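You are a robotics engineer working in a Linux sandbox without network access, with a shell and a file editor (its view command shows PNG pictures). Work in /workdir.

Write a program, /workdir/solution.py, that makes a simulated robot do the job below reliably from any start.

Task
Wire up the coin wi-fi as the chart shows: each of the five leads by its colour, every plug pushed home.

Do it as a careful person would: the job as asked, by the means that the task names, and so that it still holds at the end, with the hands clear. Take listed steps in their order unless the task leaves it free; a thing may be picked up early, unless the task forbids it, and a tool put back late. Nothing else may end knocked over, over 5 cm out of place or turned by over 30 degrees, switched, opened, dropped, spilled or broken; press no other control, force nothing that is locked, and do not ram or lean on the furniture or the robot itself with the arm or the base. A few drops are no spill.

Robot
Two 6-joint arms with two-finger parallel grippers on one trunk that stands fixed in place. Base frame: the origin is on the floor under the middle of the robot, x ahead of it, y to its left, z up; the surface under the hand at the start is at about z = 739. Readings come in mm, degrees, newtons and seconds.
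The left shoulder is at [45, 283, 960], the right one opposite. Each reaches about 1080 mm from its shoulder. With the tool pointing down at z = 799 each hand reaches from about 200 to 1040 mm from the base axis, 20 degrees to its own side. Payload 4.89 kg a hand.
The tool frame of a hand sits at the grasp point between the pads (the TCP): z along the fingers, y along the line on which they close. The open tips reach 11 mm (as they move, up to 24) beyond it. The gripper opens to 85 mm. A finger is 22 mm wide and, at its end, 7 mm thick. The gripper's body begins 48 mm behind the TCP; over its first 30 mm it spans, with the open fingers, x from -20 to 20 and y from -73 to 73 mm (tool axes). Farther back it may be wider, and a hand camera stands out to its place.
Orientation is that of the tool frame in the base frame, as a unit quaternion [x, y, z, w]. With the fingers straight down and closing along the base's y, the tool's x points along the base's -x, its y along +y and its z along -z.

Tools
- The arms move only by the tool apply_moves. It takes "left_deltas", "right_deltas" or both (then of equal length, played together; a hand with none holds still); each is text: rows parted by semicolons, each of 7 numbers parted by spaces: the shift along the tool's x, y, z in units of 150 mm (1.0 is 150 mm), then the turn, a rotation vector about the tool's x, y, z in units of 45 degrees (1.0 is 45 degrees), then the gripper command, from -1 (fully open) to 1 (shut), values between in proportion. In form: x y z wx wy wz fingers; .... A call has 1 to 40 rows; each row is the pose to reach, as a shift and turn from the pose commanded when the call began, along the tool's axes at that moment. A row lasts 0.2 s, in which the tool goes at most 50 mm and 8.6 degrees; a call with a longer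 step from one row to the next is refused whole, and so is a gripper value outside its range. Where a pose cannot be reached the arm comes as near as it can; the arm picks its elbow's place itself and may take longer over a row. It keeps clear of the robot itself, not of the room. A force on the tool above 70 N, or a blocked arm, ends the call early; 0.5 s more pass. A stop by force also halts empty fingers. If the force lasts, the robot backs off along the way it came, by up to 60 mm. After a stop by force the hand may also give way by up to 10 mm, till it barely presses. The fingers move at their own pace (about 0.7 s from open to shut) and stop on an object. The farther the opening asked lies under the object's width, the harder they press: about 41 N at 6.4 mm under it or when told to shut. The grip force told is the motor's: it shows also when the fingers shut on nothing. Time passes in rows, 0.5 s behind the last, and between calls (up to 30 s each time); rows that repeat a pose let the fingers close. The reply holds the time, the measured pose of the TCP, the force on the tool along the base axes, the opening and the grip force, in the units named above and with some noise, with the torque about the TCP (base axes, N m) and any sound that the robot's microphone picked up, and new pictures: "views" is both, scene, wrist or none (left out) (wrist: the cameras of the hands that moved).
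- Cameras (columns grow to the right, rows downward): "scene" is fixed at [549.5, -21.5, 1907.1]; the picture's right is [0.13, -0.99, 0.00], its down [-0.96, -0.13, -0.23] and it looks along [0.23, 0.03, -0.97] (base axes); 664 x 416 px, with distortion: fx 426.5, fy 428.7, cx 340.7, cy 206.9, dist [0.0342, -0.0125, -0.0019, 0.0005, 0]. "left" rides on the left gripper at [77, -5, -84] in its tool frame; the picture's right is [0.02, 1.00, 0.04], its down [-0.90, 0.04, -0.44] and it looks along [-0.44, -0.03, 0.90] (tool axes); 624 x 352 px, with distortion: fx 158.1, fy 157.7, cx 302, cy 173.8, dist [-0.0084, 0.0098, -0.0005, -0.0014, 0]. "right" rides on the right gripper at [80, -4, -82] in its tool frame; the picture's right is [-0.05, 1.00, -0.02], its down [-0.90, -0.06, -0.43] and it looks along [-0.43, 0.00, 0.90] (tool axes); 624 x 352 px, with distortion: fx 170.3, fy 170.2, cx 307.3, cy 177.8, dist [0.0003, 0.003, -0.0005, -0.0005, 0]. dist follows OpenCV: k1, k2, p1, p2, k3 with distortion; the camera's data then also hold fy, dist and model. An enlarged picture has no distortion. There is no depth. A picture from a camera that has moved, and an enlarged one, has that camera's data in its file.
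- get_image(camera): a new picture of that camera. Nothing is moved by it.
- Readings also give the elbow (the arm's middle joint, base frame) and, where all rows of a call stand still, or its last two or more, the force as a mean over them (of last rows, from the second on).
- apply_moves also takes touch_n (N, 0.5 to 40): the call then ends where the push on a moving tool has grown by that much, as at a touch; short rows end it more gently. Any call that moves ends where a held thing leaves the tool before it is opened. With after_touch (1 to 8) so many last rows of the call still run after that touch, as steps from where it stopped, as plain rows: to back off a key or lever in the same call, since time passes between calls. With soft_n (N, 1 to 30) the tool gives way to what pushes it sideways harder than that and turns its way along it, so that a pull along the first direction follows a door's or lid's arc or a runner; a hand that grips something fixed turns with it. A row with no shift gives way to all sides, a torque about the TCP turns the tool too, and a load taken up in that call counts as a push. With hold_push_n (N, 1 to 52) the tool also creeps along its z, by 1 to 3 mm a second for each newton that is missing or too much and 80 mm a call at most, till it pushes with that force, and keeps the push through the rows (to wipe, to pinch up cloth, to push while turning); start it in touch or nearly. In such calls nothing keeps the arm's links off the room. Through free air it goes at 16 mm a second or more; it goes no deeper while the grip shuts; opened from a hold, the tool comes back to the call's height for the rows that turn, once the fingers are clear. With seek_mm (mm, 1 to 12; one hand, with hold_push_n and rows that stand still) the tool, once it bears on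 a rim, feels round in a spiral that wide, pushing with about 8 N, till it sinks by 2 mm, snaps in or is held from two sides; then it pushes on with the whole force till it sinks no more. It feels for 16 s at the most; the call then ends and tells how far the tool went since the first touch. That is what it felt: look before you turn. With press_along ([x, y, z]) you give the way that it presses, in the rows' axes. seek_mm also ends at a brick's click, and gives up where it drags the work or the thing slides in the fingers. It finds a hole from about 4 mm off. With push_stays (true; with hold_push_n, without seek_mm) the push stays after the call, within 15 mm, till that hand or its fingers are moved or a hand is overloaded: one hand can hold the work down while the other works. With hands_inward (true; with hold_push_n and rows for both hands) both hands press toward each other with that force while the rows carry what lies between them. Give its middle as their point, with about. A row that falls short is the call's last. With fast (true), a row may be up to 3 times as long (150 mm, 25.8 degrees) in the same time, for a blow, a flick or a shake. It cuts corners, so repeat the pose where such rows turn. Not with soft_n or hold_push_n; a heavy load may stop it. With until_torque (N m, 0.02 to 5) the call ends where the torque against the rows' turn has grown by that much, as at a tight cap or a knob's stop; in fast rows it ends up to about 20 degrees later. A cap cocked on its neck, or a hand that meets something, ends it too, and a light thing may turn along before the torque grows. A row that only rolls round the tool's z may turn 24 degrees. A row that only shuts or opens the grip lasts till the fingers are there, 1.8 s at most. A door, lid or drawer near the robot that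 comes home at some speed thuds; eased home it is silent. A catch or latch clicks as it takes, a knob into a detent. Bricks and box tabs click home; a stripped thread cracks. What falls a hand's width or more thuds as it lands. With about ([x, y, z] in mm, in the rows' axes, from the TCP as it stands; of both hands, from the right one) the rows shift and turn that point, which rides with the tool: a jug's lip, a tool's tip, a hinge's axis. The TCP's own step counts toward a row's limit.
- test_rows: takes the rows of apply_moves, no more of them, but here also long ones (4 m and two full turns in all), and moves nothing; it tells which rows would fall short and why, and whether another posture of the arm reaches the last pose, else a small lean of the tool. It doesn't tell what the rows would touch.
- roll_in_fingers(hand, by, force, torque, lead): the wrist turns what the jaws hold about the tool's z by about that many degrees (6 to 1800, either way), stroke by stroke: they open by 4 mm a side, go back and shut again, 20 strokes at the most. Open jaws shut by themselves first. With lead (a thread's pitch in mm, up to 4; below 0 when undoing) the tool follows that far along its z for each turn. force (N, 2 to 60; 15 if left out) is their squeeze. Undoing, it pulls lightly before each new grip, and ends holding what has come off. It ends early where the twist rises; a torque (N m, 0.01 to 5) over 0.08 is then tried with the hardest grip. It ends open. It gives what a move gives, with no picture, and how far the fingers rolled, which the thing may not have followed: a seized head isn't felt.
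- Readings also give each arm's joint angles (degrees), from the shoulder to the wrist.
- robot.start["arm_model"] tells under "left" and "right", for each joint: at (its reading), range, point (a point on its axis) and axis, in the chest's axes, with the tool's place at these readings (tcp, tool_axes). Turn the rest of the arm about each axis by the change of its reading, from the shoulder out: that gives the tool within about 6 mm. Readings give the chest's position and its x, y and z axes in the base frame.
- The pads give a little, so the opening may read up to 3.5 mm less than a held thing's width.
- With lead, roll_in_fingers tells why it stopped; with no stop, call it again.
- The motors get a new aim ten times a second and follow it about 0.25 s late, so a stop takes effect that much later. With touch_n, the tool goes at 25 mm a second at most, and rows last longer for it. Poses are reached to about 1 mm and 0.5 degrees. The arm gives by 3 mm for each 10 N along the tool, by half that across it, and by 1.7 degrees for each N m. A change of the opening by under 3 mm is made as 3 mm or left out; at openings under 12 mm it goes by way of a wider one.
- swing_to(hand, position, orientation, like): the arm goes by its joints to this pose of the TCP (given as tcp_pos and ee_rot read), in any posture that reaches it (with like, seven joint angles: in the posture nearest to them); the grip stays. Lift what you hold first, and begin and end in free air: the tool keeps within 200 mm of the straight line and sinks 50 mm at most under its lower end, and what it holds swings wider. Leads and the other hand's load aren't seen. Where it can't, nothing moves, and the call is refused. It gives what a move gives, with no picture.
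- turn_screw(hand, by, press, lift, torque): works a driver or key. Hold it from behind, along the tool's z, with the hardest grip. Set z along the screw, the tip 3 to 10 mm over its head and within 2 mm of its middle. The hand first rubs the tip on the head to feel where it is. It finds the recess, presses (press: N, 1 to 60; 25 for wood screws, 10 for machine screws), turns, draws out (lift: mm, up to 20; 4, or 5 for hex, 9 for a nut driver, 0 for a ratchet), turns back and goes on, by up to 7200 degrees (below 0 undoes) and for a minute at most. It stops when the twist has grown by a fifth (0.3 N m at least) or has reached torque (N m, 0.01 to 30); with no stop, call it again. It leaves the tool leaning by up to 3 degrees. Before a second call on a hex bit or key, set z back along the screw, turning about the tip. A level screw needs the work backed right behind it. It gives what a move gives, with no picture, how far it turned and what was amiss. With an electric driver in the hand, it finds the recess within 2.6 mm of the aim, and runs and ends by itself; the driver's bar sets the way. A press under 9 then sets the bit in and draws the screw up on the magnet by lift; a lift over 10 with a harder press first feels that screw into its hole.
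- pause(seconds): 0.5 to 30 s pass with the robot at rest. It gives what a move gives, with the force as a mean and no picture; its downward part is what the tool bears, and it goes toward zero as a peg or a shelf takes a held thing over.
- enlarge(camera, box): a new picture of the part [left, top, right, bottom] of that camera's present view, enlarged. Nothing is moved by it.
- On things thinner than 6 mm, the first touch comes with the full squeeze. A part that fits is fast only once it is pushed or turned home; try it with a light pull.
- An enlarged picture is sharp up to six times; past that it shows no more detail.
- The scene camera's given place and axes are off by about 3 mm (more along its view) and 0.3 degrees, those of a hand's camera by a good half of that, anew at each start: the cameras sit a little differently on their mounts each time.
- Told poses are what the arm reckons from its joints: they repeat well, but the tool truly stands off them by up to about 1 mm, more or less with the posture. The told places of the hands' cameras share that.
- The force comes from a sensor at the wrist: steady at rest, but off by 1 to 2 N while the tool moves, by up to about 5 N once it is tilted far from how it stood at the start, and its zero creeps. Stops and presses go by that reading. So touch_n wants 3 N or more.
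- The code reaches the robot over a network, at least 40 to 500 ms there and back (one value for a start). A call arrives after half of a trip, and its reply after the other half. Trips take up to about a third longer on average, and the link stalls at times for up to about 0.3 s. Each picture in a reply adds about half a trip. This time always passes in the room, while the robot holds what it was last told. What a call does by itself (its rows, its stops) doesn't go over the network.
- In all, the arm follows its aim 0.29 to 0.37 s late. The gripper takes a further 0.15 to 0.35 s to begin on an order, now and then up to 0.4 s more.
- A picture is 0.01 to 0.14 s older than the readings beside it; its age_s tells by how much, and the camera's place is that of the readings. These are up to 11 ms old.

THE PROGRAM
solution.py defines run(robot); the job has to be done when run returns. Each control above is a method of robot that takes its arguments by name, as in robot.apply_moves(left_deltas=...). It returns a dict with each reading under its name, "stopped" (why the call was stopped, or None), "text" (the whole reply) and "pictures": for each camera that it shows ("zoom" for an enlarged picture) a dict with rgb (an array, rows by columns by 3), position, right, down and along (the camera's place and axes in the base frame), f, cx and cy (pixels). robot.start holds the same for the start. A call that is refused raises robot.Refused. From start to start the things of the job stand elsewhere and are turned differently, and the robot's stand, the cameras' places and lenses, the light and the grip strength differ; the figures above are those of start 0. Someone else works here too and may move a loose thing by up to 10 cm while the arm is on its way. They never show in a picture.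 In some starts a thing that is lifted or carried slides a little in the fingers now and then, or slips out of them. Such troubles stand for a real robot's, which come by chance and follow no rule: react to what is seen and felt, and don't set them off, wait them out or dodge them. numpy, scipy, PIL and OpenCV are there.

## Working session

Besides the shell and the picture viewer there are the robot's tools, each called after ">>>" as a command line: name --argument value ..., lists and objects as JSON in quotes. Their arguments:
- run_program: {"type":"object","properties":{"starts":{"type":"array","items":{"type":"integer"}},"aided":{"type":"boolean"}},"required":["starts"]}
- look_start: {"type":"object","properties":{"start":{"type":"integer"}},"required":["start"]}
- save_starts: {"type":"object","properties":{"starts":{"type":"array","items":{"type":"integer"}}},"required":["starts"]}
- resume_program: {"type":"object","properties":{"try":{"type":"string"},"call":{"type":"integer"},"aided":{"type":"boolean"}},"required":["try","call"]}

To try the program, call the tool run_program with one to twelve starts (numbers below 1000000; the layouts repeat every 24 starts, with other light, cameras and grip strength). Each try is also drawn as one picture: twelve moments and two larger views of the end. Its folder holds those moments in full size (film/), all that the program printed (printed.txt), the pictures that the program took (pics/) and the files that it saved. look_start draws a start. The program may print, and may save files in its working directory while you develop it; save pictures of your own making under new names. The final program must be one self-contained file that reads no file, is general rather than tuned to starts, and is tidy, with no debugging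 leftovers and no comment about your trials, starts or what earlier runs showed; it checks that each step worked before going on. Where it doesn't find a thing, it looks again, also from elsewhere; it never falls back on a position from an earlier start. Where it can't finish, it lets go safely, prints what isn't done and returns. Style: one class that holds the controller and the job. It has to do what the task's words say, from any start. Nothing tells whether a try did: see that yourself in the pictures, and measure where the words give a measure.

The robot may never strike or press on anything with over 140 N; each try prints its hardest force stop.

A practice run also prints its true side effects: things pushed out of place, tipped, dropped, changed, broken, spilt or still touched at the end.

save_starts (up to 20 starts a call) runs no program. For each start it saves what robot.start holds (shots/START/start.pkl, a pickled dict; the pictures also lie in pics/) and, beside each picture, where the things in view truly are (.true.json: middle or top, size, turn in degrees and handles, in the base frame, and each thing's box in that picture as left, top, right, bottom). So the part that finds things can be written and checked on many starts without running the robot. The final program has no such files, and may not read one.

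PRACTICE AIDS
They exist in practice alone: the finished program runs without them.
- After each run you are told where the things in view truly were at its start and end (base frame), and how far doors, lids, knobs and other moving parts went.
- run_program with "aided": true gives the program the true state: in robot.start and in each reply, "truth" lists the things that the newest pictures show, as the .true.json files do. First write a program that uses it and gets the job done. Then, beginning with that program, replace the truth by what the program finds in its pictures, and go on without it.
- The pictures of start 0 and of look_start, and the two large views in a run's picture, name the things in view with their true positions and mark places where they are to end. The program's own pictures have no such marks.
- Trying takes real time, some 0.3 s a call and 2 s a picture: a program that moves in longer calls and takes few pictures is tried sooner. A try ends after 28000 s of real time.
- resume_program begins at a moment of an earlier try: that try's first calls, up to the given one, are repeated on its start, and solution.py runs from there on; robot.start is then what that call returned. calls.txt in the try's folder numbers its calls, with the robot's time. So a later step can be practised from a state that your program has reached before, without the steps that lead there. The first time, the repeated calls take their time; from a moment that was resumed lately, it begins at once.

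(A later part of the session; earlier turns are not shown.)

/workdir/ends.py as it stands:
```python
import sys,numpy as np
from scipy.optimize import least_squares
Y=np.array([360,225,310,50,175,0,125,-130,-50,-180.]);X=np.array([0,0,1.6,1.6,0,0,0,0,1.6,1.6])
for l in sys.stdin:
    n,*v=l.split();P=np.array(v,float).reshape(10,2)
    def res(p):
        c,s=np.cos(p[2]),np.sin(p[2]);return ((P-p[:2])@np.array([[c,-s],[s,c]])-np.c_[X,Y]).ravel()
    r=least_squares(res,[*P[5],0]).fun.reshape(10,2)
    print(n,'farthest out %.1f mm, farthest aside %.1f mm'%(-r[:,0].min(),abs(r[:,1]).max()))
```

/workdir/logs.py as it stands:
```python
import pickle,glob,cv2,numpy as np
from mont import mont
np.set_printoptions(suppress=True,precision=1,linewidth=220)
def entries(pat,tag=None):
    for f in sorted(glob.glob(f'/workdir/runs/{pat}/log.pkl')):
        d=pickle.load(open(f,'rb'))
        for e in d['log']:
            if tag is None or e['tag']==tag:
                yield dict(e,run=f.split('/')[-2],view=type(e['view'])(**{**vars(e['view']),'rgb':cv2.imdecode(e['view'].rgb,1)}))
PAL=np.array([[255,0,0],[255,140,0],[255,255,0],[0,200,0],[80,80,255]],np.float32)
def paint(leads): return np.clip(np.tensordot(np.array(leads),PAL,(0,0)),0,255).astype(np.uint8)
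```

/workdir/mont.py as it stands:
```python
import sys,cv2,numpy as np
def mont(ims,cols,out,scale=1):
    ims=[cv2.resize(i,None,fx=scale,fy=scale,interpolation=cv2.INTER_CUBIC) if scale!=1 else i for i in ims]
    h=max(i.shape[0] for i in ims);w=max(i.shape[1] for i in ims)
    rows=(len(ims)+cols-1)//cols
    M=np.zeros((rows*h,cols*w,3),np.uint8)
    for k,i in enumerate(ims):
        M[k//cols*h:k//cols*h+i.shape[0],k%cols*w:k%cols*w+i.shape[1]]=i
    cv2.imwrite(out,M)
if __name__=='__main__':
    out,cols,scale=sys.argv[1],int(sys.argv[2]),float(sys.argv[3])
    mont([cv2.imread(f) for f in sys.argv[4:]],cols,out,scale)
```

>>> run_program --starts '[5016,5017,5018,5019,5020,5021,5022,5023,5024,5025,5026,5027]'

```text
start 5016: the program ran to its end; ended at 742 s after 347 calls; force stops 0; side effects: none; picture: runs/044_start5016/film.png
truly, at the start (base frame, mm): red lead middle [671.0, 235.0, 742.0]; red plug middle [778.0, 286.0, 745.0], turned -77.0 degrees; red plug middle [764.0, 219.0, 745.0], turned -69.0 degrees; yellow lead middle [720.0, 74.0, 742.0]; yellow plug middle [812.0, 86.0, 745.0], turned -95.0 degrees; yellow plug middle [832.0, 50.0, 745.0], turned -86.0 degrees; black lead middle [683.0, -108.0, 745.0]; black plug middle [760.0, -29.0, 745.0], turned -55.0 degrees; black plug middle [776.0, -95.0, 746.0], turned -55.0 degrees; orange lead middle [655.0, -193.0, 744.0]; orange plug middle [765.0, -162.0, 746.0], turned -99.0 degrees; orange plug middle [748.0, -258.0, 745.0], turned -101.0 degrees; green lead middle [665.0, -290.0, 743.0]; green plug middle [776.0, -339.0, 745.0], turned -137.0 degrees; green plug middle [696.0, -392.0, 745.0], turned -129.0 degrees
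truly, at the end (base frame, mm): red lead middle [789.0, 143.0, 763.0]; red plug middle [894.0, 197.0, 784.0], turned -98.0 degrees; red plug middle [876.0, 64.0, 785.0], turned -98.0 degrees; yellow lead middle [795.0, 29.0, 769.0]; yellow plug middle [890.0, 147.0, 784.0], turned -97.0 degrees; yellow plug middle [855.0, -110.0, 784.0], turned -98.0 degrees; black lead middle [771.0, -66.0, 763.0]; black plug middle [870.0, 14.0, 784.0], turned -98.0 degrees; black plug middle [846.0, -160.0, 784.0], turned -98.0 degrees; orange lead middle [770.0, -151.0, 765.0]; orange plug middle [863.0, -36.0, 784.0], turned -97.0 degrees; orange plug middle [829.0, -288.0, 784.0], turned -98.0 degrees; green lead middle [737.0, -254.0, 762.0]; green plug middle [841.0, -209.0, 784.0], turned -97.0 degrees; green plug middle [824.0, -338.0, 784.0], turned -98.0 degrees

start 5017: the program ran to its end; ended at 816 s after 395 calls; force stops 0; side effects: none; picture: runs/044_start5017/film.png
truly, at the start (base frame, mm): red lead middle [594.0, 431.0, 748.0]; red plug middle [700.0, 506.0, 751.0], turned -57.0 degrees; red plug middle [675.0, 402.0, 751.0], turned -51.0 degrees; yellow lead middle [663.0, 267.0, 748.0]; yellow plug middle [769.0, 327.0, 751.0], turned -84.0 degrees; yellow plug middle [763.0, 227.0, 751.0], turned -81.0 degrees; black lead middle [658.0, 87.0, 748.0]; black plug middle [740.0, 102.0, 751.0], turned -116.0 degrees; black plug middle [774.0, 60.0, 751.0], turned -86.0 degrees; orange lead middle [692.0, -60.0, 748.0]; orange plug middle [755.0, 34.0, 751.0], turned -52.0 degrees; orange plug middle [793.0, -33.0, 751.0], turned -62.0 degrees; green lead middle [667.0, -156.0, 749.0]; green plug middle [778.0, -183.0, 751.0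], turned -107.0 degrees; green plug middle [729.0, -239.0, 751.0], turned -118.0 degrees
truly, at the end (base frame, mm): red lead middle [700.0, 328.0, 768.0]; red plug middle [783.0, 406.0, 790.0], turned -78.0 degrees; red plug middle [810.0, 274.0, 790.0], turned -78.0 degrees; yellow lead middle [745.0, 214.0, 774.0]; yellow plug middle [795.0, 358.0, 790.0], turned -78.0 degrees; yellow plug middle [848.0, 103.0, 790.0], turned -79.0 degrees; black lead middle [748.0, 119.0, 767.0]; black plug middle [820.0, 225.0, 789.0], turned -78.0 degrees; black plug middle [856.0, 54.0, 790.0], turned -78.0 degrees; orange lead middle [780.0, 36.0, 774.0]; orange plug middle [831.0, 176.0, 790.0], turned -78.0 degrees; orange plug middle [882.0, -73.0, 790.0], turned -79.0 degrees; green lead middle [783.0, -72.0, 769.0]; green plug middle [868.0, 5.0, 790.0], turned -78.0 degrees; green plug middle [894.0, -122.0, 790.0], turned -78.0 degrees

start 5018: the program ran to its end; ended at 851 s after 422 calls; force stops 0; side effects: none; picture: runs/044_start5018/film.png
truly, at the start (base frame, mm): red lead middle [708.0, 379.0, 737.0]; red plug middle [830.0, 404.0, 740.0], turned -99.0 degrees; red plug middle [779.0, 291.0, 740.0], turned -112.0 degrees; yellow lead middle [625.0, 188.0, 737.0]; yellow plug middle [739.0, 220.0, 740.0], turned -106.0 degrees; yellow plug middle [708.0, 95.0, 740.0], turned -117.0 degrees; black lead middle [698.0, 14.0, 737.0]; black plug middle [808.0, 35.0, 740.0], turned -100.0 degrees; black plug middle [791.0, -33.0, 740.0], turned -93.0 degrees; orange lead middle [701.0, -161.0, 737.0]; orange plug middle [791.0, -155.0, 740.0], turned -126.0 degrees; orange plug middle [803.0, -217.0, 740.0], turned -113.0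 degrees; green lead middle [689.0, -259.0, 738.0]; green plug middle [752.0, -166.0, 740.0], turned -68.0 degrees; green plug middle [812.0, -264.0, 740.0], turned -57.0 degrees
truly, at the end (base frame, mm): red lead middle [751.0, 202.0, 758.0]; red plug middle [849.0, 271.0, 779.0], turned -90.0 degrees; red plug middle [849.0, 136.0, 779.0], turned -90.0 degrees; yellow lead middle [773.0, 91.0, 766.0]; yellow plug middle [851.0, 221.0, 779.0], turned -89.0 degrees; yellow plug middle [852.0, -39.0, 779.0], turned -90.0 degrees; black lead middle [758.0, -1.0, 755.0]; black plug middle [850.0, 86.0, 779.0], turned -89.0 degrees; black plug middle [851.0, -89.0, 779.0], turned -90.0 degrees; orange lead middle [774.0, -93.0, 761.0]; orange plug middle [850.0, 36.0, 779.0], turned -89.0 degrees; orange plug middle [852.0, -219.0, 779.0], turned -91.0 degrees; green lead middle [756.0, -201.0, 757.0]; green plug middle [853.0, -139.0, 779.0], turned -90.0 degrees; green plug middle [854.0, -269.0, 779.0], turned -89.0 degrees

start 5019: the program ran to its end; ended at 802 s after 396 calls; force stops 0; side effects: none; picture: runs/044_start5019/film.png
truly, at the start (base frame, mm): red lead middle [706.0, 258.0, 739.0]; red plug middle [781.0, 357.0, 742.0], turned -62.0 degrees; red plug middle [818.0, 237.0, 742.0], turned -69.0 degrees; yellow lead middle [728.0, 67.0, 739.0]; yellow plug middle [816.0, 148.0, 742.0], turned -69.0 degrees; yellow plug middle [843.0, 13.0, 742.0], turned -95.0 degrees; black lead middle [741.0, 19.0, 740.0]; black plug middle [841.0, 107.0, 742.0], turned -66.0 degrees; black plug middle [839.0, -33.0, 742.0], turned -82.0 degrees; orange lead middle [710.0, -194.0, 739.0]; orange plug middle [811.0, -155.0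, 742.0], turned -104.0 degrees; orange plug middle [802.0, -281.0, 742.0], turned -89.0 degrees; green lead middle [627.0, -179.0, 740.0]; green plug middle [731.0, -154.0, 742.0], turned -99.0 degrees; green plug middle [724.0, -182.0, 742.0], turned -65.0 degrees
truly, at the end (base frame, mm): red lead middle [810.0, 235.0, 760.0]; red plug middle [915.0, 289.0, 781.0], turned -97.0 degrees; red plug middle [899.0, 155.0, 781.0], turned -98.0 degrees; yellow lead middle [821.0, 118.0, 757.0]; yellow plug middle [911.0, 238.0, 781.0], turned -96.0 degrees; yellow plug middle [879.0, -19.0, 781.0], turned -97.0 degrees; black lead middle [790.0, 30.0, 758.0]; black plug middle [892.0, 105.0, 781.0], turned -97.0 degrees; black plug middle [871.0, -69.0, 781.0], turned -97.0 degrees; orange lead middle [794.0, -63.0, 762.0]; orange plug middle [886.0, 55.0, 780.0], turned -96.0 degrees; orange plug middle [855.0, -198.0, 781.0], turned -98.0 degrees; green lead middle [760.0, -171.0, 760.0]; green plug middle [867.0, -119.0, 781.0], turned -97.0 degrees; green plug middle [851.0, -247.0, 781.0], turned -97.0 degrees

start 5020: the program ran to its end; ended at 853 s after 374 calls; force stops 0; side effects: none; picture: runs/044_start5020/film.png
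truly, at the start (base frame, mm): red lead middle [719.0, 379.0, 737.0]; red plug middle [823.0, 321.0, 740.0], turned -128.0 degrees; red plug middle [740.0, 277.0, 740.0], turned -146.0 degrees; yellow lead middle [677.0, 131.0, 737.0]; yellow plug middle [793.0, 172.0, 740.0], turned -82.0 degrees; yellow plug middle [767.0, 69.0, 740.0], turned -98.0 degrees; black lead middle [679.0, -86.0, 738.0]; black plug middle [729.0, 41.0, 740.0], turned -48.0 degrees; black plug middle [804.0, -136.0, 740.0], turned -87.0 degrees; orange lead middle [690.0, -127.0, 737.0]; orange plug middle [747.0, -34.0, 740.0], turned -84.0 degrees; orange plug middle [823.0, -187.0, 740.0], turned -100.0 degrees; green lead middle [714.0, -262.0, 737.0]; green plug middle [817.0, -264.0, 740.0], turned -123.0 degrees; green plug middle [800.0, -348.0, 740.0], turned -117.0 degrees
truly, at the end (base frame, mm): red lead middle [753.0, 215.0, 758.0]; red plug middle [851.0, 281.0, 779.0], turned -91.0 degrees; red plug middle [850.0, 146.0, 780.0], turned -91.0 degrees; yellow lead middle [772.0, 102.0, 766.0]; yellow plug middle [852.0, 231.0, 779.0], turned -90.0 degrees; yellow plug middle [849.0, -29.0, 779.0], turned -91.0 degrees; black lead middle [755.0, 9.0, 757.0]; black plug middle [849.0, 96.0, 779.0], turned -91.0 degrees; black plug middle [847.0, -79.0, 779.0], turned -91.0 degrees; orange lead middle [772.0, -82.0, 758.0]; orange plug middle [848.0, 46.0, 779.0], turned -91.0 degrees; orange plug middle [845.0, -208.0, 780.0], turned -91.0 degrees; green lead middle [748.0, -193.0, 758.0]; green plug middle [848.0, -129.0, 779.0], turned -90.0 degrees; green plug middle [847.0, -259.0, 779.0], turned -91.0 degrees

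start 5021: the program ran to its end; ended at 891 s after 417 calls; force stops 0; side effects: none; picture: runs/044_start5021/film.png
truly, at the start (base frame, mm): red lead middle [640.0, 87.0, 748.0]; red plug middle [717.0, 85.0, 751.0], turned -157.0 degrees; red plug middle [709.0, -37.0, 751.0], turned -142.0 degrees; yellow lead middle [694.0, -74.0, 750.0]; yellow plug middle [787.0, -50.0, 751.0], turned -120.0 degrees; yellow plug middle [800.0, -147.0, 751.0], turned -106.0 degrees; black lead middle [628.0, -202.0, 749.0]; black plug middle [742.0, -162.0, 751.0], turned -100.0 degrees; black plug middle [715.0, -280.0, 751.0], turned -109.0 degrees; orange lead middle [651.0, -278.0, 751.0]; orange plug middle [771.0, -310.0, 751.0], turned -99.0 degrees; orange plug middle [695.0, -358.0, 751.0], turned -138.0 degrees; green lead middle [626.0, -481.0, 748.0]; green plug middle [706.0, -402.0, 751.0], turned -73.0 degrees; green plug middle [747.0, -521.0, 751.0], turned -98.0 degrees
truly, at the end (base frame, mm): red lead middle [765.0, 33.0, 768.0]; red plug middle [871.0, 89.0, 789.0], turned -99.0 degrees; red plug middle [852.0, -44.0, 790.0], turned -98.0 degrees; yellow lead middle [773.0, -78.0, 767.0]; yellow plug middle [866.0, 39.0, 790.0], turned -98.0 degrees; yellow plug middle [829.0, -217.0, 790.0], turned -99.0 degrees; black lead middle [743.0, -181.0, 768.0]; black plug middle [845.0, -94.0, 789.0], turned -97.0 degrees; black plug middle [820.0, -267.0, 789.0], turned -98.0 degrees; orange lead middle [747.0, -258.0, 766.0]; orange plug middle [838.0, -144.0, 790.0], turned -97.0 degrees; orange plug middle [801.0, -395.0, 790.0], turned -99.0 degrees; green lead middle [714.0, -358.0, 768.0]; green plug middle [814.0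, -317.0, 789.0], turned -98.0 degrees; green plug middle [796.0, -445.0, 790.0], turned -99.0 degrees

start 5022: the program ran to its end; ended at 739 s after 368 calls; force stops 0; side effects: none; picture: runs/044_start5022/film.png
truly, at the start (base frame, mm): red lead middle [598.0, 140.0, 749.0]; red plug middle [712.0, 176.0, 751.0], turned -90.0 degrees; red plug middle [686.0, 115.0, 752.0], turned -70.0 degrees; yellow lead middle [671.0, 87.0, 748.0]; yellow plug middle [760.0, 184.0, 751.0], turned -57.0 degrees; yellow plug middle [770.0, 76.0, 751.0], turned -64.0 degrees; black lead middle [699.0, -17.0, 748.0]; black plug middle [820.0, 26.0, 751.0], turned -85.0 degrees; black plug middle [781.0, -63.0, 751.0], turned -84.0 degrees; orange lead middle [765.0, -213.0, 748.0]; orange plug middle [852.0, -131.0, 751.0], turned -71.0 degrees; orange plug middle [877.0, -276.0, 751.0], turned -101.0 degrees; green lead middle [729.0, -306.0, 748.0]; green plug middle [880.0, -309.0, 751.0], turned -99.0 degrees; green plug middle [750.0, -393.0, 751.0], turned -117.0 degrees
truly, at the end (base frame, mm): red lead middle [737.0, 144.0, 770.0]; red plug middle [823.0, 225.0, 790.0], turned -81.0 degrees; red plug middle [844.0, 92.0, 792.0], turned -82.0 degrees; yellow lead middle [776.0, 36.0, 775.0]; yellow plug middle [833.0, 176.0, 790.0], turned -81.0 degrees; yellow plug middle [874.0, -81.0, 790.0], turned -81.0 degrees; black lead middle [774.0, -61.0, 767.0]; black plug middle [852.0, 42.0, 790.0], turned -81.0 degrees; black plug middle [880.0, -130.0, 790.0], turned -81.0 degrees; orange lead middle [803.0, -143.0, 776.0]; orange plug middle [860.0, -7.0, 790.0], turned -81.0 degrees; orange plug middle [900.0, -259.0, 790.0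], turned -81.0 degrees; green lead middle [802.0, -261.0, 769.0]; green plug middle [889.0, -180.0, 790.0], turned -81.0 degrees; green plug middle [910.0, -308.0, 790.0], turned -81.0 degrees

start 5023: the program ran to its end; ended at 992 s after 438 calls; force stops 0; side effects: none; picture: runs/044_start5023/film.png
truly, at the start (base frame, mm): red lead middle [703.0, 225.0, 739.0]; red plug middle [727.0, 319.0, 742.0], turned -55.0 degrees; red plug middle [828.0, 266.0, 742.0], turned -54.0 degrees; yellow lead middle [750.0, -45.0, 739.0]; yellow plug middle [806.0, 8.0, 742.0], turned -80.0 degrees; yellow plug middle [862.0, 3.0, 742.0], turned -39.0 degrees; black lead middle [652.0, -179.0, 741.0]; black plug middle [704.0, -98.0, 743.0], turned -58.0 degrees; black plug middle [749.0, -120.0, 743.0], turned -43.0 degrees; orange lead middle [730.0, -201.0, 740.0]; orange plug middle [841.0, -180.0, 742.0], turned -100.0 degrees; orange plug middle [821.0, -232.0, 742.0], turned -79.0 degrees; green lead middle [719.0, -291.0, 739.0]; green plug middle [825.0, -204.0, 742.0], turned -69.0 degrees; green plug middle [810.0, -328.0, 742.0], turned -63.0 degrees
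truly, at the end (base frame, mm): red lead middle [774.0, 149.0, 759.0]; red plug middle [872.0, 215.0, 781.0], turned -91.0 degrees; red plug middle [870.0, 80.0, 781.0], turned -91.0 degrees; yellow lead middle [795.0, 38.0, 763.0]; yellow plug middle [873.0, 165.0, 781.0], turned -90.0 degrees; yellow plug middle [870.0, -95.0, 781.0], turned -91.0 degrees; black lead middle [775.0, -58.0, 758.0]; black plug middle [869.0, 30.0, 781.0], turned -91.0 degrees; black plug middle [867.0, -145.0, 781.0], turned -91.0 degrees; orange lead middle [788.0, -147.0, 767.0]; orange plug middle [869.0, -20.0, 781.0], turned -90.0 degrees; orange plug middle [865.0, -275.0, 781.0], turned -92.0 degrees; green lead middle [774.0, -246.0, 762.0]; green plug middle [868.0, -195.0, 781.0], turned -91.0 degrees; green plug middle [866.0, -325.0, 781.0], turned -91.0 degrees

start 5024: the program ran to its end; ended at 1031 s after 438 calls; force stops 0; side effects: none; picture: runs/044_start5024/film.png
truly, at the start (base frame, mm): red lead middle [757.0, 152.0, 736.0]; red plug middle [836.0, 205.0, 739.0], turned -102.0 degrees; red plug middle [877.0, 121.0, 739.0], turned -81.0 degrees; yellow lead middle [715.0, 34.0, 736.0]; yellow plug middle [813.0, 26.0, 739.0], turned -152.0 degrees; yellow plug middle [753.0, -102.0, 739.0], turned -152.0 degrees; black lead middle [623.0, -210.0, 738.0]; black plug middle [735.0, -167.0, 739.0], turned -114.0 degrees; black plug middle [706.0, -302.0, 740.0], turned -107.0 degrees; orange lead middle [685.0, -276.0, 736.0]; orange plug middle [796.0, -270.0, 739.0], turned -92.0 degrees; orange plug middle [768.0, -327.0, 739.0], turned -88.0 degrees; green lead middle [550.0, -408.0, 736.0]; green plug middle [651.0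, -363.0, 739.0], turned -84.0 degrees; green plug middle [655.0, -461.0, 739.0], turned -93.0 degrees
truly, at the end (base frame, mm): red lead middle [790.0, 13.0, 758.0]; red plug middle [900.0, 61.0, 778.0], turned -102.0 degrees; red plug middle [872.0, -71.0, 779.0], turned -102.0 degrees; yellow lead middle [788.0, -100.0, 764.0]; yellow plug middle [892.0, 12.0, 778.0], turned -101.0 degrees; yellow plug middle [838.0, -243.0, 778.0], turned -101.0 degrees; black lead middle [753.0, -191.0, 757.0]; black plug middle [862.0, -120.0, 778.0], turned -102.0 degrees; black plug middle [826.0, -291.0, 778.0], turned -102.0 degrees; orange lead middle [754.0, -279.0, 754.0]; orange plug middle [852.0, -169.0, 778.0], turned -101.0 degrees; orange plug middle [800.0, -418.0, 778.0], turned -102.0 degrees; green lead middle [708.0, -382.0, 757.0]; green plug middle [818.0, -340.0, 779.0], turned -102.0 degrees; green plug middle [791.0, -468.0, 778.0], turned -102.0 degrees

start 5025: the program ran to its end; ended at 1011 s after 461 calls; force stops 0; side effects: none; picture: runs/044_start5025/film.png
truly, at the start (base frame, mm): red lead middle [685.0, 225.0, 751.0]; red plug middle [752.0, 329.0, 754.0], turned -65.0 degrees; red plug middle [806.0, 189.0, 754.0], turned -67.0 degrees; yellow lead middle [715.0, 35.0, 753.0]; yellow plug middle [799.0, 115.0, 755.0], turned -70.0 degrees; yellow plug middle [829.0, 19.0, 754.0], turned -74.0 degrees; black lead middle [741.0, 49.0, 752.0]; black plug middle [858.0, 60.0, 754.0], turned -110.0 degrees; black plug middle [814.0, -38.0, 754.0], turned -111.0 degrees; orange lead middle [738.0, -73.0, 754.0]; orange plug middle [860.0, -33.0, 755.0], turned -101.0 degrees; orange plug middle [796.0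, -193.0, 754.0], turned -129.0 degrees; green lead middle [628.0, -206.0, 751.0]; green plug middle [746.0, -211.0, 754.0], turned -121.0 degrees; green plug middle [671.0, -329.0, 754.0], turned -140.0 degrees
truly, at the end (base frame, mm): red lead middle [820.0, 224.0, 770.0]; red plug middle [927.0, 270.0, 793.0], turned -100.0 degrees; red plug middle [903.0, 137.0, 793.0], turned -100.0 degrees; yellow lead middle [821.0, 102.0, 780.0]; yellow plug middle [920.0, 221.0, 793.0], turned -99.0 degrees; yellow plug middle [875.0, -35.0, 793.0], turned -100.0 degrees; black lead middle [790.0, 20.0, 771.0]; black plug middle [895.0, 88.0, 793.0], turned -100.0 degrees; black plug middle [864.0, -84.0, 793.0], turned -100.0 degrees; orange lead middle [789.0, -74.0, 774.0]; orange plug middle [886.0, 39.0, 793.0], turned -100.0 degrees; orange plug middle [842.0, -212.0, 793.0], turned -100.0 degrees; green lead middle [748.0, -180.0, 772.0]; green plug middle [857.0, -134.0, 793.0], turned -100.0 degrees; green plug middle [835.0, -262.0, 794.0], turned -100.0 degrees

start 5026: the program ran to its end; ended at 889 s after 392 calls; force stops 0; side effects: none; picture: runs/044_start5026/film.png
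truly, at the start (base frame, mm): red lead middle [705.0, 168.0, 751.0]; red plug middle [748.0, 243.0, 751.0], turned -62.0 degrees; red plug middle [802.0, 236.0, 751.0], turned -34.0 degrees; yellow lead middle [696.0, 119.0, 752.0]; yellow plug middle [837.0, 134.0, 751.0], turned -90.0 degrees; yellow plug middle [737.0, 48.0, 753.0], turned -100.0 degrees; black lead middle [698.0, 39.0, 749.0]; black plug middle [795.0, 91.0, 751.0], turned -78.0 degrees; black plug middle [804.0, 4.0, 751.0], turned -84.0 degrees; orange lead middle [683.0, -107.0, 749.0]; orange plug middle [781.0, -86.0, 751.0], turned -108.0 degrees; orange plug middle [785.0, -152.0, 751.0], turned -106.0 degrees; green lead middle [611.0, -152.0, 750.0]; green plug middle [729.0, -99.0, 751.0], turned -86.0 degrees; green plug middle [696.0, -199.0, 751.0], turned -72.0 degrees
truly, at the end (base frame, mm): red lead middle [768.0, 234.0, 767.0]; red plug middle [868.0, 297.0, 789.0], turned -92.0 degrees; red plug middle [863.0, 162.0, 790.0], turned -92.0 degrees; yellow lead middle [792.0, 112.0, 778.0]; yellow plug middle [868.0, 246.0, 790.0], turned -92.0 degrees; yellow plug middle [858.0, -13.0, 790.0], turned -93.0 degrees; black lead middle [781.0, 55.0, 770.0]; black plug middle [861.0, 112.0, 790.0], turned -92.0 degrees; black plug middle [854.0, -63.0, 790.0], turned -93.0 degrees; orange lead middle [777.0, -65.0, 771.0]; orange plug middle [859.0, 61.0, 790.0], turned -89.0 degrees; orange plug middle [849.0, -192.0, 790.0], turned -93.0 degrees; green lead middle [755.0, -168.0, 769.0]; green plug middle [854.0, -113.0, 790.0], turned -92.0 degrees; green plug middle [849.0, -243.0, 790.0], turned -92.0 degrees

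start 5027: the program ran to its end; ended at 1019 s after 467 calls; force stops 0; side effects: none; picture: runs/044_start5027/film.png
truly, at the start (base frame, mm): red lead middle [717.0, 276.0, 733.0]; red plug middle [813.0, 337.0, 736.0], turned -84.0 degrees; red plug middle [815.0, 263.0, 736.0], turned -51.0 degrees; yellow lead middle [713.0, 74.0, 733.0]; yellow plug middle [794.0, 130.0, 736.0], turned -91.0 degrees; yellow plug middle [837.0, 52.0, 736.0], turned -80.0 degrees; black lead middle [743.0, -57.0, 733.0]; black plug middle [822.0, 26.0, 736.0], turned -76.0 degrees; black plug middle [864.0, -106.0, 736.0], turned -90.0 degrees; orange lead middle [726.0, -172.0, 733.0]; orange plug middle [843.0, -181.0, 736.0], turned -128.0 degrees; orange plug middle [792.0, -248.0, 736.0], turned -104.0 degrees; green lead middle [690.0, -162.0, 734.0]; green plug middle [812.0, -185.0, 736.0], turned -136.0 degrees; green plug middle [675.0, -305.0, 736.0], turned -167.0 degrees
truly, at the end (base frame, mm): red lead middle [765.0, 191.0, 753.0]; red plug middle [859.0, 259.0, 775.0], turned -87.0 degrees; red plug middle [866.0, 124.0, 775.0], turned -87.0 degrees; yellow lead middle [791.0, 75.0, 760.0]; yellow plug middle [863.0, 208.0, 775.0], turned -87.0 degrees; yellow plug middle [876.0, -51.0, 775.0], turned -88.0 degrees; black lead middle [780.0, -20.0, 752.0]; black plug middle [868.0, 74.0, 775.0], turned -87.0 degrees; black plug middle [877.0, -101.0, 775.0], turned -87.0 degrees; orange lead middle [801.0, -110.0, 760.0]; orange plug middle [870.0, 23.0, 775.0], turned -86.0 degrees; orange plug middle [883.0, -231.0, 774.0], turned -88.0 degrees; green lead middle [785.0, -221.0, 754.0]; green plug middle [881.0, -151.0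, 775.0], turned -87.0 degrees; green plug middle [887.0, -281.0, 775.0], turned -87.0 degrees
```

```bash
cd /workdir && python ends.py <<E
5016 894 197 876 64 890 147 855 -110 870 14 846 -160 863 -36 829 -288 841 -209 824 -338
5017 783 406 810 274 795 358 848 103 820 225 856 54 831 176 882 -73 868 5 894 -122
5018 849 271 849 136 851 221 852 -39 850 86 851 -89 850 36 852 -219 853 -139 854 -269
5019 915 289 899 155 911 238 879 -19 892 105 871 -69 886 55 855 -198 867 -119 851 -247
5020 851 281 850 146 852 231 849 -29 849 96 847 -79 848 46 845 -208 848 -129 847 -259
5021 871 89 852 -44 866 39 829 -217 845 -94 820 -267 838 -144 801 -395 814 -317 796 -445
5022 823 225 844 92 833 176 874 -81 852 42 880 -130 860 -7 900 -259 889 -180 910 -308
5023 872 215 870 80 873 165 870 -95 869 30 867 -145 869 -20 865 -275 868 -195 866 -325
5024 900 61 872 -71 892 12 838 -243 862 -120 826 -291 852 -169 800 -418 818 -340 791 -468
5025 927 270 903 137 920 221 875 -35 895 88 864 -84 886 39 842 -212 857 -134 835 -262
5026 868 297 863 162 868 246 858 -13 861 112 854 -63 859 61 849 -192 854 -113 849 -243
5027 859 259 866 124 863 208 876 -51 868 74 877 -101 870 23 883 -231 881 -151 887 -281
E
for s in $(seq 5016 5027); do (r=$(python replay.py 044_start$s | tail -1); echo "$s close looks $(echo $r | grep -o 'C(' | wc -l) held looks $(echo $r | grep -o 'H(' | wc -l)") & done; wait
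for s in 4032 4033; do echo == $s; grep -A28 "INJECT deaf" runs/043_start$s/log.txt | grep -E "push_home|snap|thud|left the" | cut -c1-210; done
echo == 4035; grep -B9 -A3 "< push_standing False" runs/043_start4035/log.txt | cut -c1-170
```

```text
5016 farthest out 0.5 mm, farthest aside 0.5 mm
5017 farthest out 0.6 mm, farthest aside 0.6 mm
5018 farthest out 0.6 mm, farthest aside 0.0 mm
5019 farthest out 0.5 mm, farthest aside 0.7 mm
5020 farthest out 0.5 mm, farthest aside 0.9 mm
5021 farthest out 0.4 mm, farthest aside 0.8 mm
5022 farthest out 0.3 mm, farthest aside 0.5 mm
5023 farthest out 0.5 mm, farthest aside 0.0 mm
5024 farthest out 0.4 mm, farthest aside 0.5 mm
5025 farthest out 0.4 mm, farthest aside 0.4 mm
5026 farthest out 0.2 mm, farthest aside 0.9 mm
5027 farthest out 0.6 mm, farthest aside 0.7 mm
5021 close looks 14 held looks 10
5020 close looks 12 held looks 10
5016 close looks 12 held looks 10
5019 close looks 14 held looks 10
5025 close looks 17 held looks 10
5022 close looks 12 held looks 10
5026 close looks 13 held looks 10
5017 close looks 13 held looks 10
5024 close looks 14 held looks 10
5027 close looks 16 held looks 10
5018 close looks 14 held looks 10
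5023 close looks 15 held looks 10
== 4032
  > push_home [left, {colour=orange place=[-2.9, 122.0, 6.0] yaw=14.05 score=0.83 socket=125}, {front=[-15.4, -0.0, 32.4] tilt=22}, 7] 
  < push_home False
== 4033
  > push_home [left, {colour=red place=[-1.7, 225.1, 6.0] yaw=-1.77 score=0.84 socket=225}, {front=[-15.4, 0.0, 27.1] tilt=18}, 4] 
  < push_home False
  #201 l t=419 p=[-38.1, 226.0, 67.5] ypr=[0.3, 18.0, -0.2] F=[0.3, 1.0, 0.5] w=22.4 thud  
== 4035
> press_on [175] 
  > push_standing [left, 175, {front=[-15.4, 0.0, 28.1] tilt=18}] 
    #628 l t=1230 p=[-63.4, 175.3, 189.6] ypr=[-0.0, 18.2, 0.3] F=[0.5, -0.2, 0.6] w=23.6   
    > regrip [left, 175, {front=[-15.4, 0.0, 28.1] tilt=18}, 5, 0] 
      #629 l t=1231 p=[-64.0, 174.6, 189.9] ypr=[-0.0, 18.2, 0.2] F=[1.1, -0.6, 0.8] w=23.6   
      #630 l t=1237 p=[-28.6, 174.2, 66.8] ypr=[-0.0, 18.2, 0.2] F=[1.1, -0.5, 1.0] w=23.6   
      #631 l t=1238 p=[-27.6, 174.8, 67.0] ypr=[-0.0, 18.2, 0.2] F=[1.0, -0.6, 0.7] w=23.6   
      #632 l t=1240 p=[-28.0, 175.9, 66.9] ypr=[0.0, 17.8, -0.1] F=[0.6, -0.8, 0.6] w=0.0   
    < regrip True
  < push_standing False
  #633 l t=1241 p=[-28.0, 175.8, 66.9] ypr=[0.0, 17.8, -0.1] F=[0.5, -0.9, 0.5] w=12.0   
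  > withdraw [left] 
    #634 l t=1246 p=[-63.3, 176.3, 179.2] ypr=[0.0, 17.8, -0.1] F=[0.6, -0.4, 0.1] w=12.0   
```

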